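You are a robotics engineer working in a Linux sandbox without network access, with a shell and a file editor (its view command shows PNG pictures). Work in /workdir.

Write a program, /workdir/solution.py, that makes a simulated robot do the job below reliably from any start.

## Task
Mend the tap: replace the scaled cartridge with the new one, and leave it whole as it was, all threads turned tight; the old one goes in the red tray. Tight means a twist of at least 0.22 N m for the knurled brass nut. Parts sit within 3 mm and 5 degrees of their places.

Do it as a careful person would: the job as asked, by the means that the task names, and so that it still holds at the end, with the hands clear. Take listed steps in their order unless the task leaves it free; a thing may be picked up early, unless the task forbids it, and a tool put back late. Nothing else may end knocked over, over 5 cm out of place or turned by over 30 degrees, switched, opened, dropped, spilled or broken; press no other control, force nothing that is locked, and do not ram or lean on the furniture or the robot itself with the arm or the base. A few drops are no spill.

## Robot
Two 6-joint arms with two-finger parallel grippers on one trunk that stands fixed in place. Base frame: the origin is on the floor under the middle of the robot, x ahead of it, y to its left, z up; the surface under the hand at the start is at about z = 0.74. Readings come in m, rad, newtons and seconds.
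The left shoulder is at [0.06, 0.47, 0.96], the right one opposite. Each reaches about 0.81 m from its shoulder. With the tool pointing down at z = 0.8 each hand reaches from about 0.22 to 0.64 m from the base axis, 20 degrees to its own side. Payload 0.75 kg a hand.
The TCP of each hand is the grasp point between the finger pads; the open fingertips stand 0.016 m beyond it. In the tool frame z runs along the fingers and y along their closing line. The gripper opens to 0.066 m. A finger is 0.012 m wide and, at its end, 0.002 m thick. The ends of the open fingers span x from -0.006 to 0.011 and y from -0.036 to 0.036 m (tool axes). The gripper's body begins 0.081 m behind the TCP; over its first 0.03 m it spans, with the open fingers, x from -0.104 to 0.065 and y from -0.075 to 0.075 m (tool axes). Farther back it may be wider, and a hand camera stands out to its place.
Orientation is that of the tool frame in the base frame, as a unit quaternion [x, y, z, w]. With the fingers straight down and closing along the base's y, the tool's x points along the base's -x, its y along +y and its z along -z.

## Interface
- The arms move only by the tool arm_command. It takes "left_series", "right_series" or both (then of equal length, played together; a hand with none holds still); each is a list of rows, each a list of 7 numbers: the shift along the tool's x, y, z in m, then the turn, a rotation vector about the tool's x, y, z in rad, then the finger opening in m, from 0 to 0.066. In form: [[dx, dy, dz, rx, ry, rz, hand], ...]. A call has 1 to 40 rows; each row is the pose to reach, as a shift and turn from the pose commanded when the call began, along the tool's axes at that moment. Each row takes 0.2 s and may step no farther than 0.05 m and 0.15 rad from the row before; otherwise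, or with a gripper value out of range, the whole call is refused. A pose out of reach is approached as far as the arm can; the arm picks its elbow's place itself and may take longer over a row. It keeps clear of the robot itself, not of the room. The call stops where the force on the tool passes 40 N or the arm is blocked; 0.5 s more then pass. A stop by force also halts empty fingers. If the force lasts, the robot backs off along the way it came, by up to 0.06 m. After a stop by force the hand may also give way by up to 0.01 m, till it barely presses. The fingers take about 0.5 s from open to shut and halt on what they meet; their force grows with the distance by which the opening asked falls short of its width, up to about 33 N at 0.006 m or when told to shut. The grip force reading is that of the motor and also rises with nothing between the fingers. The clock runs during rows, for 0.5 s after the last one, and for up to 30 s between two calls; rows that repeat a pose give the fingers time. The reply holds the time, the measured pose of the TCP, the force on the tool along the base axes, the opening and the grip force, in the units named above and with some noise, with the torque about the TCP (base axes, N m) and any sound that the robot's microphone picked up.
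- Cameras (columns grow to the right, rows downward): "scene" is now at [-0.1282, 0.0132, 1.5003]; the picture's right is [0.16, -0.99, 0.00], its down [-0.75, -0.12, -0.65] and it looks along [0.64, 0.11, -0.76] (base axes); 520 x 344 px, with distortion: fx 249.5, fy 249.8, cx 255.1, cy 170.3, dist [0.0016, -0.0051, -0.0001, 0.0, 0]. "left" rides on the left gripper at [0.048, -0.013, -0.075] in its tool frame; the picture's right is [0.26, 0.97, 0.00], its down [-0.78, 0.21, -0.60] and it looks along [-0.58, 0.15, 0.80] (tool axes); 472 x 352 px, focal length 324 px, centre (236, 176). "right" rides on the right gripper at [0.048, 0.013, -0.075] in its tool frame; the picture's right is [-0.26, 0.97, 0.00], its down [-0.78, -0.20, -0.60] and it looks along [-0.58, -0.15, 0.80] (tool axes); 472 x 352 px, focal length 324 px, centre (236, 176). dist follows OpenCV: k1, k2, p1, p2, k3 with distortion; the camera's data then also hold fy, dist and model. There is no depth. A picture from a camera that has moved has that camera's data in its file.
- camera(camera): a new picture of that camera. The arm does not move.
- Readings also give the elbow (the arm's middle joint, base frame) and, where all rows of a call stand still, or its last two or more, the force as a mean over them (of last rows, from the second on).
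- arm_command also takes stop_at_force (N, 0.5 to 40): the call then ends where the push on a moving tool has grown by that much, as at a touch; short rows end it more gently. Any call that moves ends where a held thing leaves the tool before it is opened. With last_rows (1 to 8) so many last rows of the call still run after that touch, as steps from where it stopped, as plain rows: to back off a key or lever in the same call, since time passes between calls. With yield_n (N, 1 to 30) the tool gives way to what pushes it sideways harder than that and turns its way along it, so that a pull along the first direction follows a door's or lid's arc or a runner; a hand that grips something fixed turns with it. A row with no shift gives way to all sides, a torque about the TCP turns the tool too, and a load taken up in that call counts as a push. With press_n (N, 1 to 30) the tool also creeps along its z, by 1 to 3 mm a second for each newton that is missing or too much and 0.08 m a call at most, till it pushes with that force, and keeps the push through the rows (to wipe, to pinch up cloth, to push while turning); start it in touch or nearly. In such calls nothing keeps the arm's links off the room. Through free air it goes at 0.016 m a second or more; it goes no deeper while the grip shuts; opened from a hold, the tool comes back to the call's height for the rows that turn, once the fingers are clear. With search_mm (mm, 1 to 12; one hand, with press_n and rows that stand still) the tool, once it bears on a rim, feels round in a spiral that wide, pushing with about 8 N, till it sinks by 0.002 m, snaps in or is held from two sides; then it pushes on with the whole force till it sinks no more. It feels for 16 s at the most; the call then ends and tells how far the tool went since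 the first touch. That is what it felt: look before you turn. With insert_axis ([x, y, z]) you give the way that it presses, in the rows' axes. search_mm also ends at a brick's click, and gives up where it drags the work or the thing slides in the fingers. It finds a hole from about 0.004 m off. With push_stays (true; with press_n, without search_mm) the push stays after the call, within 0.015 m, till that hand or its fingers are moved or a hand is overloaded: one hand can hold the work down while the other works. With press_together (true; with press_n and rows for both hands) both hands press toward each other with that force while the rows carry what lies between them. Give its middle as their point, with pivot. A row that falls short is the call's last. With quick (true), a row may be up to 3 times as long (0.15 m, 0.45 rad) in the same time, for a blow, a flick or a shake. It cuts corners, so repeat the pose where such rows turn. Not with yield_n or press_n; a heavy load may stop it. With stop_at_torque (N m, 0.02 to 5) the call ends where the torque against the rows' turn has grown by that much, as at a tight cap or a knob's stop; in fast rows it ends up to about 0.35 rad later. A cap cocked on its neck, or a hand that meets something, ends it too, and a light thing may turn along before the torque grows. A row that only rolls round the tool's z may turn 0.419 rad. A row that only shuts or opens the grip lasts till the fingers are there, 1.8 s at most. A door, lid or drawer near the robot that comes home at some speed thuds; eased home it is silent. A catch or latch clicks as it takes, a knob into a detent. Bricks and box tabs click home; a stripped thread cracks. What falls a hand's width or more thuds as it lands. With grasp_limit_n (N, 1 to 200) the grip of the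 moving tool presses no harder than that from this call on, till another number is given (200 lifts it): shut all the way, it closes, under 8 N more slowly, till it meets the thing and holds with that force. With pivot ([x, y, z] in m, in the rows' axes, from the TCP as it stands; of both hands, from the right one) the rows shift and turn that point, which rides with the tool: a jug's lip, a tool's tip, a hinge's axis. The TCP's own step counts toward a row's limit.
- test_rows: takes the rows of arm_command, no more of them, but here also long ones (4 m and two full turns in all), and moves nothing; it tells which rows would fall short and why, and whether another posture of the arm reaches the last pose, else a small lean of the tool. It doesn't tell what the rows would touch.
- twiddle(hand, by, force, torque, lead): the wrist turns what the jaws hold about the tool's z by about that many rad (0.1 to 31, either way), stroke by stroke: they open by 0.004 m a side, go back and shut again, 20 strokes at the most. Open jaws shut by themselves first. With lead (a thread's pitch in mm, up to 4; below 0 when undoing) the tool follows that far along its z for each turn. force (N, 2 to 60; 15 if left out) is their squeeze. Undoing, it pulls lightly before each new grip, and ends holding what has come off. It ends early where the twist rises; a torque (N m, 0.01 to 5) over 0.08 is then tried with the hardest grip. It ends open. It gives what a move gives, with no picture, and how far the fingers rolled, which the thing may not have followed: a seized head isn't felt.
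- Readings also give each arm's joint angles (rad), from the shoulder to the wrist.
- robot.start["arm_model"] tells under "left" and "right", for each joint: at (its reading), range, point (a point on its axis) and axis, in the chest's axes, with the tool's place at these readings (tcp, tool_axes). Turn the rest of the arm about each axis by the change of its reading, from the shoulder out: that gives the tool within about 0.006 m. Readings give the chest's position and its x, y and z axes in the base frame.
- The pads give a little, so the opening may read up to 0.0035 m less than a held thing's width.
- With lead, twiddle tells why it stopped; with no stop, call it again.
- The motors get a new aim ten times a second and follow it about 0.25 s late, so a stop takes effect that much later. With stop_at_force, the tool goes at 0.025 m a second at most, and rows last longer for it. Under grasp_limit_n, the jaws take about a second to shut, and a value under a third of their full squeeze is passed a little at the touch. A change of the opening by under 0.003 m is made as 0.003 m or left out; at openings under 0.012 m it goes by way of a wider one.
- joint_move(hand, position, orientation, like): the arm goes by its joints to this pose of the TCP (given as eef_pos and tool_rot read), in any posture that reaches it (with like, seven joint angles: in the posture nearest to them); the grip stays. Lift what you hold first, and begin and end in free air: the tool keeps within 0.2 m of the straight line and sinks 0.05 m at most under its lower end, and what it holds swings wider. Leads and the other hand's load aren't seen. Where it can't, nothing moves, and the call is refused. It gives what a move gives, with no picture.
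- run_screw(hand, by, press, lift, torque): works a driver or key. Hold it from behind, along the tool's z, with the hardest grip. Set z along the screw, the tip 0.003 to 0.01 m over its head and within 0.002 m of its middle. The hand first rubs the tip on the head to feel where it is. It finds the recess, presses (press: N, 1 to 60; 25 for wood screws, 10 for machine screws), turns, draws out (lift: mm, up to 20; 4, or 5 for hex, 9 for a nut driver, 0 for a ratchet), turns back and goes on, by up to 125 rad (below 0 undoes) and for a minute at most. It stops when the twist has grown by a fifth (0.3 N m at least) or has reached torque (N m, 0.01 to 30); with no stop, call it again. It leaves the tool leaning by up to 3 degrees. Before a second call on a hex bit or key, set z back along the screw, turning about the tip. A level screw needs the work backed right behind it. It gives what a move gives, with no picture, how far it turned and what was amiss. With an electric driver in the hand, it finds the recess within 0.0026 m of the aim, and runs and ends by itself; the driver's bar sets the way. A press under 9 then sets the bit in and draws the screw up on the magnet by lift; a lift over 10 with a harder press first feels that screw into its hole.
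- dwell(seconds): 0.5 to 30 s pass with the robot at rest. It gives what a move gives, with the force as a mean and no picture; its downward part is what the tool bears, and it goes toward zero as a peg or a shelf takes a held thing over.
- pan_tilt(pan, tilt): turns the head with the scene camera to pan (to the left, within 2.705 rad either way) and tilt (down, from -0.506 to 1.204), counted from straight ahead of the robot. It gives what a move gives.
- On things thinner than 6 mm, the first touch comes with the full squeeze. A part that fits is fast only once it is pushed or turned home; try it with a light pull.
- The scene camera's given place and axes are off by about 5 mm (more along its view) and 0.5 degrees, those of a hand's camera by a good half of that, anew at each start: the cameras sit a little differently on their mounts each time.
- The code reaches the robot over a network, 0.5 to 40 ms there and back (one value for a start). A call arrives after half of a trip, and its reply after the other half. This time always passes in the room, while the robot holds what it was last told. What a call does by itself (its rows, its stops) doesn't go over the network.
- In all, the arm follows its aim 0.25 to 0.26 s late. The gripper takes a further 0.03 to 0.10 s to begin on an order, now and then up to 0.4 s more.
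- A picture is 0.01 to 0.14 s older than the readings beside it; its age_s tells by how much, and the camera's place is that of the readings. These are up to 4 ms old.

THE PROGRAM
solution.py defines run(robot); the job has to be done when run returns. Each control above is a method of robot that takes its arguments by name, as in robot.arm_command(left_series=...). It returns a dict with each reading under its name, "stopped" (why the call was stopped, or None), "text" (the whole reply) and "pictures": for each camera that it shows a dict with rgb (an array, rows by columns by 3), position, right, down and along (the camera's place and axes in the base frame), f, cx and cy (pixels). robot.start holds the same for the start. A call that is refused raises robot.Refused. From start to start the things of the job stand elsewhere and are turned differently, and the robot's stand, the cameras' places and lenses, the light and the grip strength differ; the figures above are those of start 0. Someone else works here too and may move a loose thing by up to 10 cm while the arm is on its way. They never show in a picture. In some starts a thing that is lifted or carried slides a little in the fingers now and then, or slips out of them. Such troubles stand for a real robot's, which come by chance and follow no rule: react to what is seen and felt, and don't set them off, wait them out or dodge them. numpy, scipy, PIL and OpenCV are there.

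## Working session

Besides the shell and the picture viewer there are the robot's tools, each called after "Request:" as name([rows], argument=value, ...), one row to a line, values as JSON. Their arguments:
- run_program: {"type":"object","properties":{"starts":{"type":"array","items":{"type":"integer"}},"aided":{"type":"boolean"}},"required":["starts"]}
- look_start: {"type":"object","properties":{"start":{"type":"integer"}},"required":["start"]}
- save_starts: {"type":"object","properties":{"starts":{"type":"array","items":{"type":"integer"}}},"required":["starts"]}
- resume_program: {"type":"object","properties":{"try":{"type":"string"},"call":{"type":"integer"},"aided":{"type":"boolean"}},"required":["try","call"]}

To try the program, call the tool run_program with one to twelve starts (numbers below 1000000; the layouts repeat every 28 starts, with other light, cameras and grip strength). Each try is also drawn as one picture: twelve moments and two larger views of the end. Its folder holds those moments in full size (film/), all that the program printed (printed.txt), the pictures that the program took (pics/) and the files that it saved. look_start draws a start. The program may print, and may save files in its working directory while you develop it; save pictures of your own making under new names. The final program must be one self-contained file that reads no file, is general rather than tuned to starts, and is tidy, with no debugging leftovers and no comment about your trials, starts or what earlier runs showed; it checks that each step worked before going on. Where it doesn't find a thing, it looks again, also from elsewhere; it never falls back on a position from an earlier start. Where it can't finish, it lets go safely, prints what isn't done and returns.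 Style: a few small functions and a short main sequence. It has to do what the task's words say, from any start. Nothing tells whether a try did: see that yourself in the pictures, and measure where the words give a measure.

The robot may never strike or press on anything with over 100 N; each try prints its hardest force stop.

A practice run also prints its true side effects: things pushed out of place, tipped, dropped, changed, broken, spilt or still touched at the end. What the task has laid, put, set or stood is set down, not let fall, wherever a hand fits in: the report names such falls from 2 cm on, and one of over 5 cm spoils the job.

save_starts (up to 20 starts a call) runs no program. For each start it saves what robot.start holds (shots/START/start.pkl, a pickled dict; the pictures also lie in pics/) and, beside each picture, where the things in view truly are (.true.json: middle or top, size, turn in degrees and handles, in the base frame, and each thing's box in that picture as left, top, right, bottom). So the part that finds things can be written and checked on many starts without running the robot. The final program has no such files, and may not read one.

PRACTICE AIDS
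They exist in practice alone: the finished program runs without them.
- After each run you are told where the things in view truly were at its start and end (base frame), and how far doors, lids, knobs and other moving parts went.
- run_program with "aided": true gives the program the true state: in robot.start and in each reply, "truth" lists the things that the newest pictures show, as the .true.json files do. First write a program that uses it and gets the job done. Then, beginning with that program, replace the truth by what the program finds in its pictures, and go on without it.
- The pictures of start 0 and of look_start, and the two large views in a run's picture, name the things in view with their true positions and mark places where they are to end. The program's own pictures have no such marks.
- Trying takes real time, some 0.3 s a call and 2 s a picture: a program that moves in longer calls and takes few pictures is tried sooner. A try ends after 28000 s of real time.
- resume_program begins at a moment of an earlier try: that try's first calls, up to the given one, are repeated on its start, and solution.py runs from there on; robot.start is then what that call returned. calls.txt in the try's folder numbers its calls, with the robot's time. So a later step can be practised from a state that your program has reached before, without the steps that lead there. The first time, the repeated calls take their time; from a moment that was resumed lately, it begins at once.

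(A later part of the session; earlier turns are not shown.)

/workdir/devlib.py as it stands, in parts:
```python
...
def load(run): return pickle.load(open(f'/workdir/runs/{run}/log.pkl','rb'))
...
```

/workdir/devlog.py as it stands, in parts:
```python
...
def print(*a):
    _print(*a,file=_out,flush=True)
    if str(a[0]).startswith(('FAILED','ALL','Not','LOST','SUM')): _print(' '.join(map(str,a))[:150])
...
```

```bash
cd /workdir && cat > stops.py <<'EOF'
import sys,pickle,glob,numpy as np
for run in sys.argv[1:]:
  for d in sorted(glob.glob(f'runs/{run}*')):
    L=[l for l in pickle.load(open(d+'/log.pkl','rb')) if l[0]!='note']
    cps={n:k for k,(n,b) in pickle.load(open(d+'/cps.pkl','rb')).items()}
    cur=''
    for k,(n,kw,r) in enumerate(L):
        if isinstance(r,dict) and 'text' in r and k:
            ex=[l for l in r['text'].split('\n') if not l.startswith(('t:','left_','right_','chest','head pan','left joints','right joints','stops so far'))]
            ex=[l for l in ex if any(w in l for w in ('stopped','reach','blocked','thud','crack')) and 'torque' not in l and 'twist' not in l]
            if ex:
                side='left' if 'left_series' in kw else 'right'
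                rows=kw.get(side+'_series',[])
                print(d[5:],cur,k,n,len(rows),'t',r['t'],np.round(r[side+'_eef_pos'],3),r[side+'_contact_force'],' | '.join(ex)[:210])
        cur=cps.get(k,cur)
EOF
python3 stops.py 026
```

```text
026_start12 s4 192 arm_command 2 t 269.7 [ 0.464 -0.224  0.88 ] [-6.3, -3.2, -4.4] stopped in row 2 (right hand): the arm was blocked; the commanded pose is now the measured one
026_start12 s4 193 arm_command 3 t 271.0 [ 0.464 -0.224  0.883] [-4.7, -4.0, -3.2] stopped in row 3 (right hand): the arm was blocked; the commanded pose is now the measured one
026_start12 s4 194 arm_command 3 t 272.4 [ 0.464 -0.224  0.883] [-6.4, -4.5, -4.0] stopped in row 3 (right hand): the force on the tool passed its limit at 40 N (the readings are from after the stop); the commanded pose is now the measured one
026_start12 s4 195 arm_command 3 t 273.6 [ 0.464 -0.224  0.884] [-5.7, -4.8, -3.6] stopped in row 3 (right hand): the force on the tool passed its limit at 40 N (the readings are from after the stop); the commanded pose is now the measured one
026_start12 s4 196 arm_command 3 t 274.9 [ 0.464 -0.224  0.885] [-4.2, -4.3, -3.2] stopped in row 3 (right hand): the force on the tool passed its limit at 40 N (the readings are from after the stop); the commanded pose is now the measured one
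026_start12 s4 197 arm_command 3 t 276.1 [ 0.464 -0.224  0.887] [-1.5, -1.0, 1.5] stopped in row 3 (right hand): the force on the tool passed its limit at 40 N (the readings are from after the stop); the commanded pose is now the measured one
026_start12 lost230 252 arm_command 13 t 349.2 [ 0.549 -0.254  0.9  ] [0.1, -0.1, -0.2] stopped in row 10 (right hand): the held thing left the tool; the commanded pose is now the measured one
026_start13 s4 197 arm_command 2 t 275.2 [ 0.416 -0.071  0.875] [-1.5, -2.8, -4.6] stopped in row 2 (right hand): the arm was blocked; the commanded pose is now the measured one
026_start13 s4 198 arm_command 3 t 276.4 [ 0.416 -0.07   0.875] [-2.7, -2.8, -0.5] stopped in row 3 (right hand): the force on the tool passed its limit at 40 N (the readings are from after the stop); the commanded pose is now the measured one
026_start13 s4 199 arm_command 3 t 277.5 [ 0.416 -0.07   0.875] [-1.9, -1.4, -2.2] stopped in row 3 (right hand): the force on the tool passed its limit at 40 N (the readings are from after the stop); the commanded pose is now the measured one
026_start13 s4 200 arm_command 4 t 278.9 [ 0.416 -0.071  0.876] [-2.0, -3.1, -3.4] stopped in row 4 (right hand): the force on the tool passed its limit at 40 N (the readings are from after the stop); the commanded pose is now the measured one
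026_start13 s4 201 arm_command 4 t 280.3 [ 0.415 -0.071  0.879] [-2.6, -5.4, -4.8] stopped in row 4 (right hand): the force on the tool passed its limit at 40 N (the readings are from after the stop); the commanded pose is now the measured one
026_start13 s4 202 arm_command 4 t 281.8 [ 0.417 -0.068  0.889] [3.5, 2.5, 1.7] stopped in row 4 (right hand): the arm was blocked; the commanded pose is now the measured one
026_start13 s4 225 arm_command 13 t 309.3 [ 0.282 -0.159  0.878] [1.6, -0.2, 0.9] right hand out of reach, approached as far as the arm can: row 11 (row 11: the arm can't take that pose from this posture; short by 0.009 m and 0.0 rad)
026_start13 lost226 227 arm_command 2 t 310.3 [ 0.282 -0.16   0.878] [3.2, 3.3, -1.3] right hand out of reach, approached as far as the arm can: row 1 (row 1: the arm can't take that pose from this posture; short by 0.029 m and 0.017 rad)
026_start13 lost226 237 arm_command 14 t 324.7 [ 0.278 -0.161  0.882] [2.8, 0.0, 3.3] right hand out of reach, approached as far as the arm can: row 12 (row 12: the arm can't take that pose from this posture; short by 0.008 m and 0.017 rad)
026_start16 s3 167 arm_command 7 t 258.5 [0.415 0.033 0.907] [7.0, -9.0, 3.2] stopped in row 5 (left hand): the held thing left the tool; the commanded pose is now the measured one
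026_start16 s4 236 arm_command 2 t 340.1 [0.416 0.036 0.884] [10.1, -13.5, 4.8] stopped in row 2 (left hand): the force on the tool passed its limit at 40 N (the readings are from after the stop); the commanded pose is now the measured one
026_start16 s4 240 arm_command 2 t 344.1 [0.416 0.035 0.893] [9.0, -11.0, 3.4] stopped in row 2 (left hand): the force on the tool passed its limit at 40 N (the readings are from after the stop); the commanded pose is now the measured one
026_start16 s8 473 arm_command 2 t 714.4 [0.422 0.034 0.905] [14.1, -17.3, 8.8] stopped in row 2 (left hand): the force on the tool passed its limit at 40 N (the readings are from after the stop); the commanded pose is now the measured one
026_start16 s8 475 arm_command 2 t 716.5 [0.422 0.034 0.905] [-5.5, 7.5, -1.4] stopped in row 2 (left hand): the force on the tool passed its limit at 40 N (the readings are from after the stop); the commanded pose is now the measured one
026_start16 s8 476 arm_command 3 t 717.9 [0.422 0.034 0.905] [13.5, -16.9, 9.9] stopped in row 3 (left hand): the force on the tool passed its limit at 40 N (the readings are from after the stop); the commanded pose is now the measured one
026_start16 s8 477 arm_command 3 t 719.1 [0.422 0.034 0.905] [12.6, -16.1, 8.0] stopped in row 3 (left hand): the force on the tool passed its limit at 40 N (the readings are from after the stop); the commanded pose is now the measured one
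026_start16 s8 478 arm_command 3 t 720.2 [0.419 0.035 0.892] [-4.0, 4.7, -5.1] stopped in row 3 (left hand): the force on the tool passed its limit at 40 N (the readings are from after the stop); the commanded pose is now the measured one
026_start21 s4 195 arm_command 2 t 271.1 [ 0.361 -0.017  0.877] [6.1, 9.1, 4.6] stopped in row 2 (right hand): the force on the tool passed its limit at 40 N (the readings are from after the stop); the commanded pose is now the measured one
026_start21 s4 196 arm_command 3 t 272.4 [ 0.361 -0.018  0.879] [6.5, 8.0, 3.1] stopped in row 3 (right hand): the arm was blocked; the commanded pose is now the measured one
026_start21 s4 197 arm_command 3 t 273.8 [ 0.361 -0.018  0.879] [6.4, 9.7, 4.4] stopped in row 3 (right hand): the force on the tool passed its limit at 40 N (the readings are from after the stop); the commanded pose is now the measured one
026_start21 s4 198 arm_command 3 t 275.1 [ 0.361 -0.018  0.882] [6.6, 9.7, 4.8] stopped in row 3 (right hand): the arm was blocked; the commanded pose is now the measured one
026_start21 s4 199 arm_command 3 t 276.3 [ 0.361 -0.018  0.882] [5.4, 9.9, 3.9] stopped in row 3 (right hand): the force on the tool passed its limit at 40 N (the readings are from after the stop); the commanded pose is now the measured one
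026_start21 s4 200 arm_command 4 t 277.7 [ 0.361 -0.018  0.885] [6.7, 9.4, 3.7] stopped in row 4 (right hand): the arm was blocked; the commanded pose is now the measured one
026_start21 s4 201 arm_command 4 t 279.2 [ 0.364 -0.015  0.894] [4.0, 6.2, 2.1] stopped in row 4 (right hand): the arm was blocked; the commanded pose is now the measured one
026_start21 s4 232 arm_command 2 t 313.9 [ 0.439 -0.139  0.808] [4.5, 2.4, -6.0] right hand out of reach, approached as far as the arm can: row 1 (row 1: the arm can't take that pose from this posture; short by 0.007 m and 0.017 rad)
026_start25 s4 187 arm_command 2 t 261.2 [0.415 0.08  0.876] [-3.6, 3.8, -2.5] stopped in row 2 (left hand): the force on the tool passed its limit at 40 N (the readings are from after the stop); the commanded pose is now the measured one
026_start25 s4 188 arm_command 3 t 262.3 [0.415 0.08  0.876] [-3.3, 3.8, -3.0] stopped in row 3 (left hand): the force on the tool passed its limit at 40 N (the readings are from after the stop); the commanded pose is now the measured one
026_start25 s4 189 arm_command 3 t 263.5 [0.415 0.08  0.876] [-3.2, 4.2, -3.0] stopped in row 3 (left hand): the force on the tool passed its limit at 40 N (the readings are from after the stop); the commanded pose is now the measured one
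026_start25 s4 190 arm_command 3 t 264.6 [0.415 0.08  0.876] [-3.4, 3.6, -4.3] stopped in row 3 (left hand): the force on the tool passed its limit at 40 N (the readings are from after the stop); the commanded pose is now the measured one
026_start25 s4 191 arm_command 3 t 265.8 [0.414 0.081 0.876] [-2.7, 3.5, -4.9] stopped in row 3 (left hand): the force on the tool passed its limit at 40 N (the readings are from after the stop); the commanded pose is now the measured one
026_start25 s4 192 arm_command 4 t 267.2 [0.414 0.081 0.88 ] [0.4, 0.0, -1.1] stopped in row 4 (left hand): the force on the tool passed its limit at 40 N (the readings are from after the stop); the commanded pose is now the measured one
026_start25 s4 193 arm_command 4 t 268.6 [0.414 0.081 0.881] [-2.3, 3.2, -3.2] stopped in row 4 (left hand): the force on the tool passed its limit at 40 N (the readings are from after the stop); the commanded pose is now the measured one
026_start25 s4 194 arm_command 4 t 270.1 [0.414 0.081 0.884] [-1.6, 2.7, -2.7] stopped in row 4 (left hand): the force on the tool passed its limit at 40 N (the readings are from after the stop); the commanded pose is now the measured one
026_start25 s5 244 arm_command 10 t 328.7 [0.299 0.062 0.908] [-0.8, 1.7, -0.7] heard: thud | stopped in row 8 (left hand): the held thing left the tool; the commanded pose is now the measured one
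026_start8 s4 192 arm_command 2 t 273.9 [0.465 0.08  0.886] [-3.8, 3.2, -3.5] stopped in row 2 (left hand): the force on the tool passed its limit at 40 N (the readings are from after the stop); the commanded pose is now the measured one
026_start8 s4 193 arm_command 3 t 275.0 [0.464 0.08  0.886] [-4.0, 3.8, -5.1] stopped in row 3 (left hand): the force on the tool passed its limit at 40 N (the readings are from after the stop); the commanded pose is now the measured one
026_start8 s4 194 arm_command 4 t 276.5 [0.464 0.079 0.892] [-5.7, 6.5, -1.8] stopped in row 4 (left hand): the force on the tool passed its limit at 40 N (the readings are from after the stop); the commanded pose is now the measured one
```

```bash
cd /workdir && for r in 026_start25 026_start12 026_start9; do echo == $r; awk '/STEP discard/{f=1} f&&/shut/{g=1} g{print; n++} n>11{exit}' runs/$r/log.txt | cut -c1-200; done; grep -h -B1 "shut" runs/026_start{25,12,9,8,21,13,15,16}/log.txt | grep "old cart" | cut -c1-200
```

```text
== 026_start25
shut t250.0 p[  0.3   0.3 125.8] tilt[-0.2 -0.1] yaw1.2 F[  8.2 -10.7  12.6] M[ 0.21  0.33 -0.02] w8.0 ff32.9
  slide 4 trim[ 0.2 -0. ] t250.9 p[ -0.1   0.4 125.9] tilt[-0.3  0. ] yaw1.0 F[ -3.4   3.6 -14.6] M[-0.34 -0.41 -0.05] w8.0 ff33.2 err[-0.4  0.1  0.1] [ 0.1  0.1 -0.1]
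  slide 8 trim[ 0.8 -0.4] t251.8 p[ -0.9   0.9 126.5] tilt[-0.5  0.3] yaw1.0 F[  1.1  -1.6 -16.9] M[-0.02 -0.17 -0.13] w8.0 ff33.3 err[-1.2  0.6  0.7] [ 0.3  0.4 -0.2]
  slide 12 trim[ 1.4 -0.7] t252.7 p[ -1.    0.9 126.5] tilt[-0.6  0.3] yaw1.0 F[ -3.4   1.9 -18.8] M[-0.43 -0.34 -0.1 ] w8.0 ff33.0 err[-1.3  0.6  0.8] [ 0.4  0.4 -0.2]
  slide 16 trim[ 2.  -1.1] t253.6 p[ -0.9   1.2 129.5] tilt[-0.7  0.5] yaw0.9 F[ -5.9   4.8 -20.5] M[-0.34 -0.33 -0.09] w8.0 ff33.3 err[-1.2  0.9  3.7] [ 0.6  0.5 -0.2]
  slide 20 trim[ 2.6 -1.5] t254.6 p[ -0.8   1.1 129.9] tilt[-0.7  0.6] yaw1.0 F[ -3.7   2.8 -21. ] M[-0.38 -0.26 -0.05] w8.0 ff33.0 err[-1.1  0.9  4.2] [ 0.6  0.5 -0.1]
  slide 24 trim[ 3.1 -1.9] t255.5 p[ -0.7   1.  130.5] tilt[-0.8  0.5] yaw1.1 F[ -4.1   2.4 -21.3] M[-0.24 -0.32 -0.08] w8.0 ff33.4 err[-1.   0.7  4.8] [ 0.6  0.6 -0. ]
  slide 28 trim[ 3.6 -2.2] t256.4 p[ -0.8   0.9 131.5] tilt[-0.8  0.5] yaw1.2 F[ -1.   -0.  -22.2] M[-0.42 -0.28 -0.06] w8.0 ff33.0 err[-1.1  0.7  5.8] [0.6 0.6 0.1]
  slide 32 trim[ 4.2 -2.5] t257.3 p[ -0.8   0.8 131.5] tilt[-0.8  0.5] yaw1.3 F[  4.8  -7.9 -18.9] M[ 0.21  0.12 -0.05] w8.0 ff33.0 err[-1.1  0.6  5.8] [0.6 0.6 0.1]
  slide 36 trim[ 4.7 -2.8] t258.2 p[ -0.8   0.8 131.6] tilt[-0.8  0.5] yaw1.3 F[  1.1  -4.  -21.9] M[-0.05  0.13 -0.03] w8.0 ff33.0 err[-1.1  0.5  5.9] [0.6 0.6 0.1]
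  slide 40 trim[ 4.7 -2.6] t259.1 p[  0.4  -0.  133.3] tilt[-0.6  0.3] yaw1.4 F[  3.2  -5.1 -19.9] M[-0.13 -0.09 -0.06] w8.0 ff32.9 err[ 0.1 -0.3  7.5] [0.4 0.5 0.2]
  slide 44 trim[ 4.7 -2.6] t260.1 p[  0.3   0.4 134.2] tilt[-0.7  0.4] yaw1.4 F[  7.8 -11.2 -20.8] M[-0.37 -0.16 -0.01] w8.0 ff32.9 err[-0.   0.1  8.5] [0.5 0.6 0.2]
== 026_start12
shut t256.2 p[  0.4   0.2 125.2] tilt[-0.2  0.1] yaw-0.1 F[-4.9 -3.8  2.5] M[0.05 0.16 0.05] w8.0 ff33.0
  slide 4 trim[0.5 0.1] t257.2 p[ -0.5   0.  125.3] tilt[-0.4  0. ] yaw-0.1 F[ -4.3  -2.2 -16.6] M[ 0.24 -0.34  0.08] w8.0 ff32.6 err[-0.9 -0.2  0.1] [-0.1  0.3 -0. ]
  slide 8 trim[1.2 0.5] t258.1 p[ -1.1  -0.5 125.8] tilt[-0.7 -0.1] yaw-0.2 F[ -4.4  -1.6 -18.2] M[ 0.32 -0.27  0.01] w8.0 ff32.4 err[-1.5 -0.7  0.6] [-0.3  0.6 -0.1]
  slide 12 trim[2.  0.7] t259.1 p[ -1.2  -0.1 126.6] tilt[-0.8 -0.2] yaw0.1 F[ -4.9  -1.8 -20.2] M[ 0.25 -0.33 -0.03] w8.0 ff32.9 err[-1.6 -0.4  1.4] [-0.3  0.6  0.2]
  slide 16 trim[2.9 0.9] t260.0 p[ -1.3  -0.2 127. ] tilt[-0.8 -0.3] yaw0.1 F[ -1.   -0.  -21.1] M[ 0.36 -0.24  0.07] w8.0 ff33.0 err[-1.7 -0.4  1.8] [-0.4  0.6  0.2]
  slide 20 trim[3.7 1.1] t260.9 p[ -1.2  -0.2 128.4] tilt[-0.9 -0.4] yaw-0.1 F[  5.7   5.3 -19. ] M[0.01 0.18 0.01] w8.0 ff32.6 err[-1.6 -0.4  3.2] [-0.5  0.7 -0. ]
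  slide 24 trim[4.4 1.3] t261.9 p[ -1.   -0.2 129.3] tilt[-1.  -0.5] yaw-0.1 F[ -0.3   1.1 -23.4] M[ 0.25 -0.29  0.05] w8.0 ff33.2 err[-1.5 -0.4  4.1] [-0.6  0.8 -0. ]
  slide 28 trim[5.1 1.5] t262.8 p[ -1.   -0.2 129.4] tilt[-1.  -0.4] yaw-0.1 F[  3.6   4.1 -23.1] M[ 0.14 -0.26 -0.02] w8.0 ff32.3 err[-1.5 -0.5  4.3] [-0.5  0.9  0. ]
  slide 32 trim[5.8 1.7] t263.8 p[ -1.   -0.1 129.5] tilt[-1.  -0.4] yaw0.0 F[  8.    6.6 -20.5] M[-0.12  0.22  0.02] w8.0 ff33.2 err[-1.4 -0.3  4.3] [-0.5  0.8  0.1]
  slide 36 trim[6.5 1.8] t264.7 p[ -0.9  -0.1 129.4] tilt[-1.  -0.4] yaw0.0 F[  7.4   6.  -22.4] M[0.03 0.29 0.04] w8.0 ff32.7 err[-1.3 -0.3  4.2] [-0.5  0.8  0.1]
  slide 40 trim[7.1 1.9] t265.6 p[ -0.9   0.  129.4] tilt[-1.  -0.3] yaw0.0 F[ 10.8   9.9 -21.9] M[-0.1   0.37  0.1 ] w8.0 ff32.8 err[-1.3 -0.2  4.2] [-0.4  0.8  0.1]
  slide 44 trim[7.8 2. ] t266.6 p[ -0.8   0.  129.3] tilt[-1.  -0.3] yaw0.0 F[ 12.4   9.  -25.3] M[ 0.17 -0.11  0.04] w8.0 ff32.6 err[-1.2 -0.2  4.1] [-0.4  0.8  0.1]
== 026_start9
shut t255.4 p[  0.6   1.1 125.9] tilt[ 0.1 -5.7] yaw-88.0 F[-3.8  4.5  4.6] M[ 0.11  0.2  -0.08] w8.0 ff32.9
  slide 4 trim[ 0.3 -0.2] t256.3 p[  0.1   1.6 132. ] tilt[ 0.1 -5.7] yaw-88.1 F[ 17.7 -18.7   0.2] M[ 0.31  0.25 -0.07] w8.0 ff33.0 err[-0.5  0.5  6.1] [ 0.   0.  -0.1]
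  slide 8 trim[ 0.5 -0.1] t257.2 p[  0.2   0.8 134.9] tilt[ 0.1 -5.8] yaw-88.1 F[ 5.  -6.3  6.6] M[ 0.33  0.22 -0.06] w8.0 ff32.6 err[-0.4 -0.3  9. ] [-0.1 -0.1 -0.1]
  slide 12 trim[0.6 0.1] t258.2 p[  0.3   0.7 134.9] tilt[-0.1 -5.6] yaw-88.0 F[-9.   7.7 -2. ] M[-0.25 -0.21 -0.06] w8.0 ff32.5 err[-0.3 -0.3  9. ] [ 0.1  0.1 -0. ]
  slide 16 trim[ 1.  -0.3] t259.1 p[  0.    1.8 140.4] tilt[-0.2 -5.3] yaw-88.1 F[ -7.4   6.5 -13.8] M[-0.36 -0.25 -0.04] w8.0 ff32.8 err[-0.6  0.7 14.5] [ 0.3  0.3 -0.1]
  slide 20 trim[ 1.2 -0.7] t260.0 p[  0.1   1.8 140.4] tilt[-0.2 -5.3] yaw-88.1 F[  1.8  -1.9 -10.2] M[-0.27 -0.14 -0.03] w8.0 ff32.5 err[-0.5  0.7 14.5] [ 0.4  0.2 -0.1]
  slide 24 trim[ 1.4 -1. ] t261.0 p[  0.3   1.8 142.2] tilt[-0.2 -5.4] yaw-88.1 F[ 14.3 -13.5  -8.4] M[ 0.13 -0.01 -0.05] w8.0 ff33.2 err[-0.3  0.7 16.3] [ 0.3  0.2 -0.1]
  slide 28 trim[ 0.9 -0.7] t261.9 p[  1.6   0.4 152.7] tilt[ 0.3 -5.9] yaw-88.1 F[ 1.4 -2.9 -4.8] M[-0.12 -0.18  0.  ] w8.0 ff33.0 err[ 1.  -0.7 26.8] [-0.2 -0.3 -0. ]
   SEEN hand [0.56, 0.55, 0.55] old cartridge 0.56 p[-117.6  198.5  108.1] yaw48.5 tilt[-0.7  0.2] moved[ 0.3 -0.3 -0.4] TRUTHERR[-0.6 -0.6 -1.9] -0 truetilt 1 call 184
  slide 13 trim[-0.9  0.4] t273.0 p[-118.2  198.4   84.4] tilt[ 4.1 -3.5] yaw-40.6 F[ 0.2 -1.7  3.1] M[ 0.23  0.14 -0.02] w8.0 ff33.2 err[ 1.7 -0.8 13.1] [-0.3 -0.2  0.2]
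  slide 10 trim[-1.3  0.6] t273.9 p[-119.   199.    81.6] tilt[ 3.8 -3.4] yaw-40.6 F[ 1.2 -1.7  4.6] M[0.14 0.21 0.07] w8.0 ff33.0 err[ 0.9 -0.3 10.4] [-0.2  0.1  0.1]
  slide 7 trim[-1.7  0.6] t274.9 p[-119.1  199.2   78.8] tilt[ 3.8 -3.4] yaw-40.6 F[ 1.1 -0.9  4.5] M[0.18 0.2  0.06] w8.0 ff33.2 err[ 0.8 -0.   7.6] [-0.2  0.1  0.1]
   SEEN see old cartridge 0.71 p[-1.1  0.  58.4] yaw0.2 tilt[1.5 0.2] moved[-1.  -0.3 -0.1] TRUTHERR[-1.6  0.  -1.6] 0 truetilt 0 call 174
   SEEN see old cartridge 0.61 p[-0.1 -0.  59.1] yaw1.4 tilt[0.4 0.1] moved[ 0.  -0.1  0.7] TRUTHERR[-0.6 -0.  -0.9] 1 truetilt 0 call 170
   SEEN see old cartridge 0.58 p[ 2.5 -0.1 55. ] yaw1.5 tilt[0.1 0.1] moved[0.6 0.6 0. ] TRUTHERR[ 2.  -0.1 -5. ] 2 truetilt 0 call 182
   SEEN see old cartridge 0.70 p[-1.2 -0.2 58.8] yaw-0.7 tilt[1.1 0.3] moved[-1.  -0.3 -0.1] TRUTHERR[-1.7 -0.2 -1.2] -1 truetilt 0 call 174
```

```bash
cd /workdir && for r in 026_start25 026_start8 026_start15 026_start21; do echo == $r; awk '/STEP discard/{f=1} f&&/shut/{g=1} g{print; n++} g&&/SEEN/{exit}' runs/$r/log.txt | sed 's/(the readings.*//; s/the force on the tool passed//; s/; the commanded.*//' | cut -c1-215 | awk -v r=$r '{ if (r!="026_start25" || NR>12) print }'; done
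```

```text
== 026_start25
  slide 48 trim[ 4.6 -2.7] t261.2 p[  0.5   0.5 134.5] tilt[-0.7  0.4] yaw1.4 F[-3.7  3.7 -2.5] M[-0.13 -0.   -0.04] w8.0 ff32.7 err[0.2 0.2 8.8] [0.5 0.5 0.2] stopped in row 2 (left hand):  its limit at 40 N 
  slide 52 trim[ 4.5 -2.8] t262.3 p[  0.6   0.4 134.6] tilt[-0.6  0.4] yaw1.1 F[-3.4  3.7 -3. ] M[-0.04 -0.02  0.  ] w8.0 ff32.8 err[0.3 0.1 8.9] [ 0.5  0.5 -0. ] stopped in row 3 (left hand):  its limit at 40 N 
  slide 56 trim[ 4.4 -2.8] t263.5 p[  0.5   0.4 134.6] tilt[-0.6  0.4] yaw1.1 F[-3.3  4.1 -3. ] M[-0.14 -0.03  0.01] w8.0 ff32.9 err[0.2 0.1 8.9] [ 0.5  0.4 -0. ] stopped in row 3 (left hand):  its limit at 40 N 
  slide 60 trim[ 4.2 -3. ] t264.6 p[  0.5   0.5 134.6] tilt[-0.6  0.4] yaw1.1 F[-3.5  3.5 -4.3] M[-0.03  0.03  0.04] w8.0 ff32.9 err[0.2 0.2 8.9] [ 0.5  0.4 -0. ] stopped in row 3 (left hand):  its limit at 40 N 
  slide 64 trim[ 4.3 -3.2] t265.8 p[  0.2   0.8 135. ] tilt[-0.6  0.6] yaw1.2 F[-2.8  3.4 -4.9] M[-0.07  0.03  0.  ] w8.0 ff33.1 err[-0.1  0.6  9.2] [0.6 0.5 0.1] stopped in row 3 (left hand):  its limit at 40 N 
  slide 68 trim[ 4.6 -3.4] t267.2 p[ -0.2   0.6 139.1] tilt[-0.8  0.8] yaw1.2 F[ 0.4  0.  -1.1] M[-0.    0.19  0.  ] w8.0 ff32.5 err[-0.5  0.3 13.3] [0.9 0.6 0. ] stopped in row 4 (left hand):  its limit at 40 N 
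  slide 72 trim[ 4.8 -3.6] t268.6 p[ -0.2   0.7 139.3] tilt[-0.9  0.8] yaw1.1 F[-2.4  3.2 -3.2] M[-0.03  0.18 -0.02] w8.0 ff33.1 err[-0.5  0.4 13.5] [ 0.9  0.7 -0.1] stopped in row 4 (left hand):  its limit at 40 N 
  slide 76 trim[ 5.1 -3.9] t270.1 p[ -0.2   0.8 142.1] tilt[-0.9  1.2] yaw1.0 F[-1.7  2.7 -2.7] M[-0.17  0.04 -0.03] w8.0 ff32.8 err[-0.5  0.6 16.4] [ 1.3  0.7 -0.1] stopped in row 4 (left hand):  its limit at 40 N 
   SEEN hand [0.61, 0.6, 0.59] old cartridge 0.61 p[ 41.7 207.8 108.5] yaw-25.9 tilt[-3.6  1.6] moved[ 3.8 -1.8  0.2] TRUTHERR[ 2.4 -0.6  0.5] -1 truetilt 4 call 202
== 026_start8
shut t258.7 p[  1.1  -0.  125.9] tilt[ 0.2 -0.1] yaw-0.2 F[ 8.6 -7.4 -0.5] M[-0.26 -0.17 -0.05] w7.8 ff32.8
  slide 4 trim[ 0.2 -0. ] t259.6 p[  0.7   0.  126.4] tilt[ 0.1 -0. ] yaw-0.2 F[ -9.7  10.  -12.5] M[-0.3  -0.37  0.  ] w7.8 ff33.3 err[-0.4  0.1  0.5] [ 0.1  0.1 -0. ]
  slide 8 trim[ 0.6 -0.4] t260.6 p[  0.2   0.6 127.8] tilt[-0.1  0.2] yaw-0.2 F[-11.   11.6 -16.2] M[-0.29 -0.45 -0.04] w7.8 ff33.0 err[-0.8  0.7  1.9] [ 0.3  0.3 -0. ]
  slide 12 trim[ 0.9 -0.6] t261.5 p[  0.4   0.5 131.6] tilt[-0.2  0.3] yaw-0.2 F[ -5.1   5.5 -15.8] M[ 0.01 -0.06  0.  ] w7.8 ff33.2 err[-0.7  0.5  5.7] [0.4 0.4 0. ]
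  slide 16 trim[ 1.3 -0.8] t262.4 p[  0.2   0.4 131.7] tilt[-0.1  0.3] yaw-0.2 F[ -9.4   8.  -17.2] M[-0.17 -0.06  0.06] w7.8 ff33.2 err[-0.8  0.4  5.8] [ 0.4  0.3 -0.1]
  slide 20 trim[ 1.6 -1.1] t263.4 p[  0.5   0.5 135.6] tilt[-0.4  0.2] yaw-0.3 F[ -2.8   1.1 -12.9] M[-0.1  -0.26  0.01] w7.8 ff32.7 err[-0.5  0.5  9.7] [ 0.3  0.6 -0.1]
  slide 24 trim[ 1.9 -1.3] t264.3 p[  0.5   0.5 135.6] tilt[-0.4  0.2] yaw-0.3 F[  7.8  -6.3 -10.9] M[0.09 0.15 0.03] w7.8 ff33.0 err[-0.5  0.5  9.7] [ 0.3  0.6 -0.1]
  slide 28 trim[ 2.1 -1.4] t265.3 p[  0.5   0.2 135.7] tilt[-0.2  0.3] yaw-0.3 F[  4.1  -3.8 -11.4] M[ 0.08  0.21 -0.1 ] w7.8 ff32.9 err[-0.6  0.2  9.8] [ 0.4  0.4 -0.1]
  slide 32 trim[ 2.5 -1.5] t266.2 p[  0.3   0.1 135.7] tilt[-0.2  0.3] yaw-0.2 F[  1.3  -2.  -16.5] M[-0.21 -0.16 -0.07] w7.8 ff33.4 err[-0.7  0.1  9.8] [0.4 0.4 0. ]
  slide 36 trim[ 2.9 -1.6] t267.1 p[  0.4   0.2 136.3] tilt[-0.2  0.4] yaw0.0 F[  7.3  -8.  -16.5] M[-0.3  -0.22 -0.04] w7.8 ff32.9 err[-0.7  0.2 10.4] [0.4 0.4 0.2]
  slide 40 trim[ 3.2 -1.8] t268.1 p[  0.3   0.4 137.8] tilt[-0.3  0.4] yaw-0.1 F[ -1.   -0.8 -21.7] M[-0.2  -0.34  0.06] w7.8 ff32.9 err[-0.8  0.5 11.9] [0.5 0.6 0.1]
  slide 44 trim[ 3.7 -2.2] t269.1 p[  0.2   0.7 137.9] tilt[-0.4  0.4] yaw-0.1 F[ -0.5  -1.4 -24.2] M[-0.34 -0.24  0.03] w7.8 ff33.2 err[-0.8  0.7 12. ] [0.5 0.6 0.1]
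  slide 48 trim[ 4.1 -2.5] t270.0 p[  0.3   0.6 138.4] tilt[-0.3  0.5] yaw-0.2 F[ 11.8 -12.7 -22.1] M[0.03 0.15 0.07] w7.8 ff33.0 err[-0.8  0.7 12.5] [ 0.6  0.6 -0. ]
  slide 52 trim[ 4.5 -2.7] t270.9 p[  0.2   0.5 140.2] tilt[-0.4  0.5] yaw-0.3 F[  0.   -1.9 -27.5] M[-0.26 -0.28  0.  ] w7.8 ff32.9 err[-0.8  0.5 14.3] [ 0.5  0.6 -0.1]
  slide 56 trim[ 4.2 -2.7] t272.0 p[  1.6  -0.  141.9] tilt[-0.2  0.2] yaw-0.2 F[ -1.5  -0.8 -27.8] M[-0.05 -0.15 -0.01] w7.8 ff33.0 err[ 0.5  0.  15.9] [ 0.3  0.4 -0. ]
  slide 60 trim[ 3.9 -2.5] t272.9 p[  1.8  -0.5 144.2] tilt[0.1 0.4] yaw-0.1 F[ 18.9 -18.8 -17.9] M[0.27 0.23 0.  ] w7.8 ff33.2 err[ 0.7 -0.4 18.2] [0.5 0.1 0.1]
  slide 64 trim[ 3.3 -2.5] t273.9 p[  2.2  -0.1 144.4] tilt[-0.1  0.2] yaw-0.0 F[-3.8  3.1 -3.5] M[-0.02  0.01 -0.01] w7.8 ff32.5 err[ 1.1 -0.1 18.5] [0.3 0.3 0.2] stopped in row 2 (left hand):  its limit at 40 N 
  slide 68 trim[ 2.9 -2.5] t275.0 p[  1.8  -0.1 144.4] tilt[0.3 0.2] yaw-0.1 F[-4.1  3.7 -5.1] M[ 0.03 -0.07  0.01] w7.8 ff33.3 err[ 0.7 -0.  18.5] [ 0.3 -0.   0.1] stopped in row 3 (left hand):  its limit at 40 N 
  slide 72 trim[ 2.7 -2.3] t276.5 p[  1.5  -0.3 150.7] tilt[0. 0.] yaw-0.2 F[-5.8  6.4 -1.8] M[-0.21 -0.16 -0.01] w7.8 ff32.5 err[ 0.4 -0.3 24.7] [0.1 0.2 0. ] stopped in row 4 (left hand):  its limit at 40 N 
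  slide 76 trim[ 1.3 -1.5] t277.6 p[  3.8  -1.8 214.2] tilt[ 4.7 -4.1] yaw-0.3 F[ 1.  -1.7 -6.7] M[-0.12 -0.25  0.01] w7.8 ff32.8 err[ 2.8 -1.8 88.3] [-4.  -4.5  0. ]
   SEEN hand [0.59, 0.6, 0.6] old cartridge 0.59 p[-71.9 221.3 107.5] yaw-28.0 tilt[0.3 0.1] moved[-0.4  0.1 -0.1] TRUTHERR[-0.2 -0.  -1.5] 0 truetilt 1 call 203
== 026_start15
shut t256.2 p[ -0.6   0.8 124.9] tilt[-0.1  0.1] yaw3.3 F[-2.8  3.7  3.1] M[-0.07  0.07 -0.05] w8.2 ff32.8
  slide 4 trim[ 0.3 -0.1] t257.4 p[ -1.2   0.9 127. ] tilt[-0.1  0.4] yaw3.1 F[ 7.  -6.8 -4.4] M[ 0.1   0.17 -0.08] w7.8 ff33.0 err[-0.6  0.1  2.1] [ 0.2  0.1 -0.1]
  slide 8 trim[ 0.7 -0.1] t258.3 p[ -1.5   0.8 128.9] tilt[-0.2  0.4] yaw3.3 F[ -4.8   5.8 -15.4] M[-0.31 -0.35 -0.07] w7.8 ff32.5 err[-0.9  0.   4. ] [0.2 0.2 0.1]
  slide 12 trim[ 1.1 -0.1] t259.2 p[ -1.3   0.8 129.8] tilt[-0.3  0.3] yaw3.4 F[ -1.1   1.  -13.9] M[-0.41 -0.24 -0.04] w7.8 ff33.0 err[-0.7  0.   4.9] [0.2 0.3 0.1]
  slide 16 trim[1.4 0.1] t260.1 p[ -1.2   0.3 136.2] tilt[-0.4  0.4] yaw3.4 F[ -4.3   4.3 -11.7] M[-0.24 -0.11  0.02] w7.8 ff33.6 err[-0.6 -0.5 11.3] [0.3 0.3 0.1]
  slide 20 trim[1.8 0.2] t261.1 p[ -1.4   0.7 136.2] tilt[-0.1  0.1] yaw3.3 F[ 14.2 -20.2  -5. ] M[0.22 0.16 0.  ] w7.8 ff32.7 err[-0.9 -0.1 11.3] [-0.1 -0.   0. ]
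  slide 24 trim[2.3 0.1] t262.0 p[ -1.6   0.9 141.5] tilt[-0.2  0.2] yaw3.3 F[ -4.6   2.8 -13.9] M[-0.31 -0.22  0.03] w7.8 ff33.3 err[-1.   0.1 16.6] [0.  0.1 0. ]
  slide 28 trim[ 2.8 -0. ] t262.9 p[ -1.6   1.  142.9] tilt[-0.2  0.2] yaw3.3 F[ -0.5  -0.7 -14.4] M[-0.38 -0.22  0.  ] w7.8 ff33.1 err[-1.   0.2 18. ] [0.1 0.1 0. ]
  slide 32 trim[ 1.7 -0.4] t263.9 p[  1.7   1.5 156.3] tilt[ 0.3 -0.3] yaw3.4 F[ 0.7 -1.6 -5.3] M[-0.27 -0.1   0.04] w7.8 ff32.9 err[ 2.3  0.7 31.4] [-0.4 -0.3  0.1]
   SEEN hand [0.6, 0.61, 0.6] old cartridge 0.60 p[ 17.9 213.9 109.5] yaw-34.6 tilt[-1.9  1.2] moved[ 1.4 -1.2  0.1] TRUTHERR[ 0.6 -0.3 -0.5] -4 truetilt 3 call 192
== 026_start21
shut t258.9 p[ -0.7   0.1 124.1] tilt[ 0.1 -0.2] yaw0.3 F[-10.  -15.6  -0.6] M[ 0.22 -0.14  0.01] w8.0 ff30.1
  slide 4 trim[0.1 0. ] t259.9 p[ -0.9   0.1 124.3] tilt[ 0.2 -0.3] yaw0.3 F[ -2.4  -3.1 -12.1] M[ 0.48 -0.24  0.01] w8.0 ff30.0 err[-0.2 -0.1  0.2] [-0.2 -0.1  0. ]
  slide 8 trim[0.4 0.4] t260.8 p[ -1.2  -0.7 124.7] tilt[-0.1 -0.4] yaw0.4 F[ -2.3  -2.9 -15.3] M[ 0.45 -0.44  0.01] w8.0 ff30.6 err[-0.5 -0.8  0.6] [-0.3  0.2  0.1]
  slide 12 trim[0.7 0.9] t261.7 p[ -1.3  -0.8 124.9] tilt[-0.2 -0.5] yaw0.4 F[  0.1   0.4 -18. ] M[ 0.29 -0.37  0.09] w8.0 ff30.2 err[-0.6 -0.9  0.8] [-0.3  0.2  0. ]
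  slide 16 trim[1.2 1.6] t262.6 p[ -1.8  -1.3 126.2] tilt[-0.4 -0.6] yaw0.3 F[ -2.3  -3.6 -20.7] M[ 0.53 -0.46  0.06] w8.0 ff30.1 err[-1.1 -1.5  2. ] [-0.5  0.5 -0.1]
  slide 20 trim[1.8 2.3] t263.6 p[ -1.8  -1.1 128.1] tilt[-0.4 -0.7] yaw0.3 F[  4.    8.5 -16.9] M[0.14 0.14 0.06] w8.0 ff30.6 err[-1.1 -1.3  4. ] [-0.6  0.5 -0.1]
  slide 24 trim[2.5 2.9] t264.5 p[ -2.   -1.1 129.7] tilt[-0.5 -0.8] yaw0.2 F[ -2.4  -3.2 -21. ] M[ 0.52 -0.17  0.03] w8.0 ff29.4 err[-1.4 -1.3  5.6] [-0.7  0.6 -0.1]
  slide 28 trim[3.1 3.4] t265.4 p[ -1.9  -0.9 130.4] tilt[-0.4 -0.8] yaw0.2 F[ -1.4  -1.2 -21.7] M[ 0.45 -0.13  0.  ] w8.0 ff30.0 err[-1.3 -1.   6.3] [-0.7  0.5 -0.1]
  slide 32 trim[3.5 3.7] t266.3 p[ -1.4  -0.4 132.4] tilt[-0.4 -0.8] yaw0.5 F[  1.    3.7 -18.4] M[ 0.32 -0.18 -0.03] w8.0 ff30.6 err[-0.7 -0.6  8.2] [-0.6  0.5  0.1]
  slide 36 trim[3.9 3.8] t267.2 p[ -1.5  -0.1 134.2] tilt[-0.3 -0.9] yaw0.3 F[  3.7   6.8 -15. ] M[0.29 0.13 0.05] w8.0 ff30.2 err[-0.9 -0.2 10.1] [-0.8  0.4 -0. ]
  slide 40 trim[4.3 3.9] t268.1 p[ -1.6   0.  134.2] tilt[-0.4 -0.9] yaw0.4 F[  6.3  12.1 -14.9] M[-0.19  0.11 -0.03] w8.0 ff30.2 err[-0.9 -0.1 10.1] [-0.7  0.4  0.1]
  slide 44 trim[4.5 3.6] t269.1 p[ -1.    0.6 134.4] tilt[-0.2 -0.7] yaw0.6 F[ 11.9  21.8 -11.7] M[-0.32  0.3  -0.02] w8.0 ff29.9 err[-0.4  0.5 10.3] [-0.6  0.2  0.3]
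  slide 48 trim[4.7 3.4] t270.0 p[ -0.9   0.5 134.4] tilt[-0.3 -0.6] yaw0.5 F[  9.9  17.  -15. ] M[ 0.16 -0.22  0.06] w8.0 ff30.3 err[-0.2  0.4 10.3] [-0.4  0.4  0.2]
  slide 52 trim[4.7 3.1] t271.1 p[ -0.8   0.7 134.4] tilt[-0.3 -0.5] yaw0.5 F[6.2 9.  4.6] M[-0.21  0.28 -0.06] w8.0 ff30.3 err[-0.1  0.5 10.3] [-0.4  0.4  0.2] stopped in row 2 (right hand):  its limit at 40 N 
  slide 56 trim[4.8 3.2] t272.4 p[ -0.9   0.1 137.1] tilt[-0.4 -0.8] yaw0.1 F[6.6 7.9 3.1] M[-0.21  0.2  -0.01] w8.0 ff30.2 err[-0.2 -0.  13. ] [-0.7  0.4 -0.3] stopped in row 3 (right hand): the arm was blocked
  slide 60 trim[4.9 3.1] t273.8 p[ -0.9   0.2 137.1] tilt[-0.3 -0.8] yaw0.1 F[6.5 9.6 4.4] M[-0.16  0.21 -0.03] w8.0 ff30.6 err[-0.2  0.1 13. ] [-0.6  0.4 -0.2] stopped in row 3 (right hand):  its limit at 40 N 
  slide 64 trim[5.  3.1] t275.1 p[ -0.9   0.2 139.2] tilt[-0.4 -0.9] yaw0.4 F[6.7 9.6 4.8] M[-0.25  0.28  0.03] w8.0 ff30.5 err[-0.2  0.1 15.1] [-0.8  0.4  0.1] stopped in row 3 (right hand): the arm was blocked
  slide 68 trim[5.1 3. ] t276.3 p[ -0.8   0.2 139.3] tilt[-0.3 -0.9] yaw0.4 F[5.5 9.8 3.9] M[-0.26  0.26 -0.03] w8.0 ff30.4 err[-0.1  0.1 15.2] [-0.8  0.4  0.1] stopped in row 3 (right hand):  its limit at 40 N 
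  slide 72 trim[5.2 3.1] t277.7 p[ -0.9  -0.  142.8] tilt[-0.3 -1.3] yaw0.3 F[6.8 9.3 3.7] M[-0.22  0.19  0.  ] w8.0 ff30.2 err[-0.2 -0.2 18.7] [-1.1  0.3 -0.1] stopped in row 4 (right hand): the arm was blocked
  slide 76 trim[3.6 2.1] t279.2 p[  2.6   2.2 151.6] tilt[ 0.6 -0.8] yaw-0.1 F[4.1 6.2 2.1] M[-0.19  0.05 -0.03] w8.0 ff30.0 err[ 3.3  2.1 27.5] [-0.6 -0.6 -0.5] stopped in row 4 (right hand): the arm was blocked
   SEEN hand [0.56, 0.57, 0.57] old cartridge 0.56 p[  85.6 -118.5  111.4] yaw40.0 tilt[-0.6 -0.9] moved[ 0.4  0.6 -0.5] TRUTHERR[ 0.4  0.6 -0.6] -0 truetilt 1 call 208
```

```bash
cd /workdir && for r in 025_start8 025_start1 025_start6; do echo == $r; awk '/STEP discard/{f=1} f&&/shut/{g=1} g{print; n++} g&&/SEEN/{exit}' runs/$r/log.txt | sed 's/(the readings.*//; s/the force on the tool passed//; s/; the commanded.*//; s/ w[0-9.]* ff[0-9.]*//' | cut -c1-175 | head -14; done; python3 - <<'EOF'
import pickle
for r in ['026_start25','026_start12']:
    c=pickle.load(open(f'/workdir/runs/{r}/cps.pkl','rb')); print(r,{k:v[0] for k,v in c.items()})
EOF
```

```text
== 025_start8
shut t266.3 p[ -0.3   0.  125.2] tilt[-0.2  0. ] yaw0.7 F[-3.7  3.9 -3.7] M[-0.25 -0.21 -0.06]
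  slide 4 trim[ 0.1 -0. ] t267.3 p[ -0.5   0.1 125.4] tilt[-0.2  0. ] yaw0.7 F[-5.1  5.9 -8.9] M[-0.32 -0.4  -0.05] err[-0.3  0.1  0.2] [ 0.  0. -0.]
  slide 8 trim[ 0.8 -0.3] t268.2 p[ -1.6   0.5 125.9] tilt[-0.5  0.4] yaw0.5 F[ -8.5   9.1 -13. ] M[-0.33 -0.38 -0.04] err[-1.3  0.5  0.7] [ 0.3  0.3 -0.2]
  slide 12 trim[ 1.6 -0.5] t269.1 p[ -1.8   0.6 128.3] tilt[-0.6  0.4] yaw0.6 F[ -9.7   9.3 -19.3] M[-0.26 -0.37 -0.09] err[-1.5  0.5  3.1] [ 0.4  0.4 -0.1]
  slide 16 trim[ 2.1 -0.8] t270.1 p[ -1.4   0.5 130.1] tilt[-0.7  0.3] yaw0.7 F[ -2.7   1.4 -15.8] M[ 0.06 -0.17 -0.05] err[-1.2  0.5  4.9] [ 0.3  0.5 -0. ]
  slide 20 trim[ 2.5 -0.7] t271.0 p[ -1.   -0.1 137.3] tilt[-0.7  0.3] yaw0.7 F[-12.1  10.5 -16.6] M[-0.22 -0.13 -0.04] err[-0.7 -0.1 12. ] [0.3 0.5 0. ]
  slide 24 trim[ 2.7 -0.6] t272.0 p[ -0.7  -0.1 137.2] tilt[-0.5  0.1] yaw0.8 F[ 16.4 -18.3  -5.4] M[0.17 0.43 0.01] err[-0.4 -0.2 11.9] [0.1 0.3 0.1]
  slide 28 trim[ 3.  -0.8] t272.9 p[ -0.9   0.5 137.6] tilt[-0.5  0.4] yaw0.7 F[ -4.1   3.7 -20.9] M[-0.13  0.05  0.02] err[-0.7  0.5 12.4] [0.4 0.3 0. ]
  slide 32 trim[ 3.4 -1.1] t273.9 p[ -0.9   0.5 137.6] tilt[-0.5  0.4] yaw0.7 F[ -4.4   3.8 -22. ] M[-0.37 -0.23  0.05] err[-0.7  0.5 12.4] [0.4 0.3 0. ]
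  slide 36 trim[ 3.7 -1.3] t274.8 p[ -0.9   0.4 142. ] tilt[-0.7  0.5] yaw0.3 F[-11.2   9.4 -24.3] M[-0.19 -0.32 -0.01] err[-0.7  0.4 16.8] [ 0.5  0.5 -0.4]
  slide 40 trim[ 4.  -1.4] t275.8 p[ -0.8   0.3 142.3] tilt[-0.6  0.5] yaw0.6 F[  1.9  -3.3 -16.2] M[ 0.07  0.29 -0.09] err[-0.5  0.3 17.1] [ 0.4  0.4 -0.1]
  slide 44 trim[ 3.7 -1.2] t276.7 p[  0.3  -0.5 145.5] tilt[-0.3  0.3] yaw0.9 F[  1.   -2.7 -16.6] M[-0.1   0.09 -0.02] err[ 0.5 -0.5 20.3] [0.2 0.2 0.2]
  slide 48 trim[ 3.4 -0.9] t277.6 p[  0.3  -0.5 145.5] tilt[-0.4  0.3] yaw0.9 F[  9.2  -8.7 -15.1] M[-0.13  0.06  0.05] err[ 0.5 -0.5 20.3] [0.2 0.2 0.2]
  slide 52 trim[ 1.1 -0.4] t278.6 p[  4.5  -0.9 178.1] tilt[ 1.7 -1.7] yaw0.8 F[-1.4  1.4 -7.4] M[-0.19 -0.2   0.05] err[ 4.7 -0.9 52.9] [-1.7 -1.9  0.1]
== 025_start1
shut t256.7 p[  0.1  -0.1 125.4] tilt[ 0.2 -0.1] yaw-0.9 F[2.9 5.1 6.6] M[-0.16  0.21  0.03]
  slide 4 trim[0.1 0.3] t257.8 p[ -0.1  -0.7 129.6] tilt[ 0.1 -0.3] yaw-0.9 F[10.5 12.8 -1.6] M[-0.18  0.28  0.03] err[-0.3 -0.6  4.2] [-0.3  0.1  0. ]
  slide 8 trim[0.4 0.1] t258.8 p[ -0.3   0.2 133.7] tilt[ 0.1 -0.3] yaw-1.1 F[-3.4 -4.6 -9. ] M[ 0.01 -0.17  0.05] err[-0.5  0.3  8.3] [-0.2  0.1 -0.2]
  slide 12 trim[0.5 0. ] t259.9 p[ -0.2   0.1 133.7] tilt[ 0.1 -0.1] yaw-0.8 F[14.3 18.8 -0.9] M[-0.2   0.18 -0.09] err[-0.3  0.2  8.3] [-0.   0.1  0.1]
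  slide 16 trim[0.5 0.1] t260.8 p[  0.1  -0.3 140.2] tilt[ 0.1 -0.2] yaw-0.5 F[ -9.7 -12.8 -16.3] M[ 0.34 -0.2  -0.02] err[-0.  -0.2 14.8] [-0.1  0.1  0.4]
  slide 20 trim[0.6 0.2] t261.8 p[  0.1  -0.3 140.2] tilt[ 0.1 -0.2] yaw-0.6 F[10.  14.8 -7.3] M[-0.13  0.17  0.11] err[-0.  -0.2 14.8] [-0.1  0.1  0.4]
  slide 24 trim[0.6 0.4] t262.7 p[  0.1  -0.5 140.5] tilt[ 0.  -0.2] yaw-1.1 F[ -3.6  -4.3 -15.7] M[ 0.36 -0.33  0.07] err[ 0.  -0.4 15.1] [-0.2  0.1 -0.2]
  slide 28 trim[0.4 0.2] t263.7 p[  0.4   0.2 150.8] tilt[0.3 0.1] yaw-1.2 F[-1.1  0.7 -6. ] M[ 0.15 -0.2   0.05] err[ 0.3  0.3 25.4] [ 0.2 -0.2 -0.3]
  slide 32 trim[ 0.3 -0.3] t264.6 p[  0.4   1.  157.1] tilt[0.3 0.4] yaw-1.2 F[ 3.1  3.7 -6.1] M[ 0.17 -0.21 -0.06] err[ 0.3  1.1 31.6] [ 0.4 -0.2 -0.2]
   SEEN hand [0.65, 0.65, 0.64] old cartridge 0.65 p[-142.1  -36.1  109.2] yaw97.8 tilt[-0.1 -0.1] moved[-0.3  0.5 -0.1] TRUTHERR[ 0.1  1.4 -0.8] -0 truetilt 0 call 189
== 025_start6
shut t256.1 p[  0.6   0.5 125.3] tilt[0.  0.1] yaw1.0 F[-2.3 -3.   3. ] M[-0.21  0.06  0.01]
  slide 4 trim[0.3 0.4] t257.1 p[ -0.   -0.3 126.3] tilt[-0.1 -0.2] yaw1.1 F[10.2 16.5 -3.6] M[-0.18  0.19  0.  ] err[-0.6 -0.8  1. ] [-0.3  0.2  0.1]
  slide 8 trim[0.7 1. ] t258.0 p[ -0.3  -0.7 127.3] tilt[-0.3 -0.3] yaw0.9 F[ -1.9  -4.6 -14.8] M[ 0.43 -0.22  0.04] err[-0.9 -1.2  2. ] [-0.4  0.3 -0.1]
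  slide 12 trim[1.  1.4] t258.9 p[ -0.   -0.4 130.9] tilt[-0.4 -0.4] yaw0.9 F[ -5.6  -6.9 -12.9] M[ 0.1  -0.18 -0.03] err[-0.6 -0.8  5.6] [-0.5  0.4 -0.1]
  slide 16 trim[1.3 1.6] t259.9 p[  0.1  -0.1 130.9] tilt[-0.4 -0.3] yaw0.9 F[ 1.5  2.1 -9.8] M[0.05 0.14 0.02] err[-0.5 -0.5  5.6] [-0.4  0.4 -0.1]
  slide 20 trim[1.3 1.4] t260.8 p[  0.6   0.9 133.8] tilt[-0.1 -0.2] yaw1.2 F[11.6 17.2 -7.5] M[-0.43  0.23 -0.01] err[0.  0.4 8.5] [-0.3  0.1  0.3]
  slide 24 trim[1.3 1.5] t261.7 p[  0.5   0.4 136.9] tilt[ 0. -0.] yaw1.2 F[13.3 20.8 -8.8] M[0.03 0.03 0.01] err[-0.  -0.  11.6] [-0.1  0.   0.2]
  slide 28 trim[1.5 1.8] t262.7 p[  0.1  -0.3 138.3] tilt[-0.2 -0.2] yaw1.0 F[  0.4   1.5 -16.5] M[ 0.28 -0.12  0.08] err[-0.4 -0.7 13. ] [-0.3  0.3  0. ]
  slide 32 trim[1.6 2.2] t263.6 p[  0.4  -0.3 141.1] tilt[-0.2 -0.3] yaw0.8 F[ -2.   -1.5 -17.4] M[ 0.31 -0.05  0.02] err[-0.2 -0.8 15.8] [-0.5  0.3 -0.2]
  slide 36 trim[1.7 2.5] t264.6 p[  0.4  -0.1 141.1] tilt[-0.2 -0.3] yaw0.9 F[ -1.4   0.9 -15. ] M[-0.03  0.1  -0.03] err[-0.2 -0.6 15.8] [-0.4  0.2 -0.1]
  slide 40 trim[1.8 2.9] t265.5 p[  0.3  -0.2 142.5] tilt[-0.4 -0.3] yaw0.8 F[  2.1   3.  -18.4] M[ 0.21 -0.26 -0.02] err[-0.3 -0.7 17.2] [-0.4  0.4 -0.2]
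  slide 44 trim[1.8 3.1] t266.4 p[  0.6  -0.  144.6] tilt[-0.4 -0.4] yaw1.0 F[  4.4   6.2 -14.7] M[ 0.21 -0.06 -0.04] err[-0.  -0.5 19.3] [-0.5  0.4  0. ]
  slide 48 trim[1.9 3.1] t267.4 p[  0.4   0.4 145.3] tilt[-0.2 -0.4] yaw1.0 F[  6.1   8.8 -14.8] M[ 0.12 -0.02  0.03] err[-0.2 -0.1 20. ] [-0.5  0.2  0.1]
  slide 52 trim[0.8 1.1] t268.3 p[  2.9   4.6 178.9] tilt[1.9 2.7] yaw1.1 F[ 3.9  6.9 -3.3] M[-0.18  0.16 -0.01] err[ 2.3  4.1 53.5] [ 2.6 -1.9  0.1]
026_start25 {'s0': 22, 's1': 57, 's2': 91, 's3': 129, 's4': 164, 's5': 217, 'lost244': 244, 'lost301': 301, 'lost349': 349, 'lost397': 397, 'lost445': 445, 'lost493': 493}
026_start12 {'s0': 22, 's1': 57, 's2': 91, 's3': 128, 's4': 166, 's5': 220, 'lost230': 230, 'lost252': 252, 's6': 336, 's7': 373, 's8': 420, 's9': 457, 's10': 493}
```

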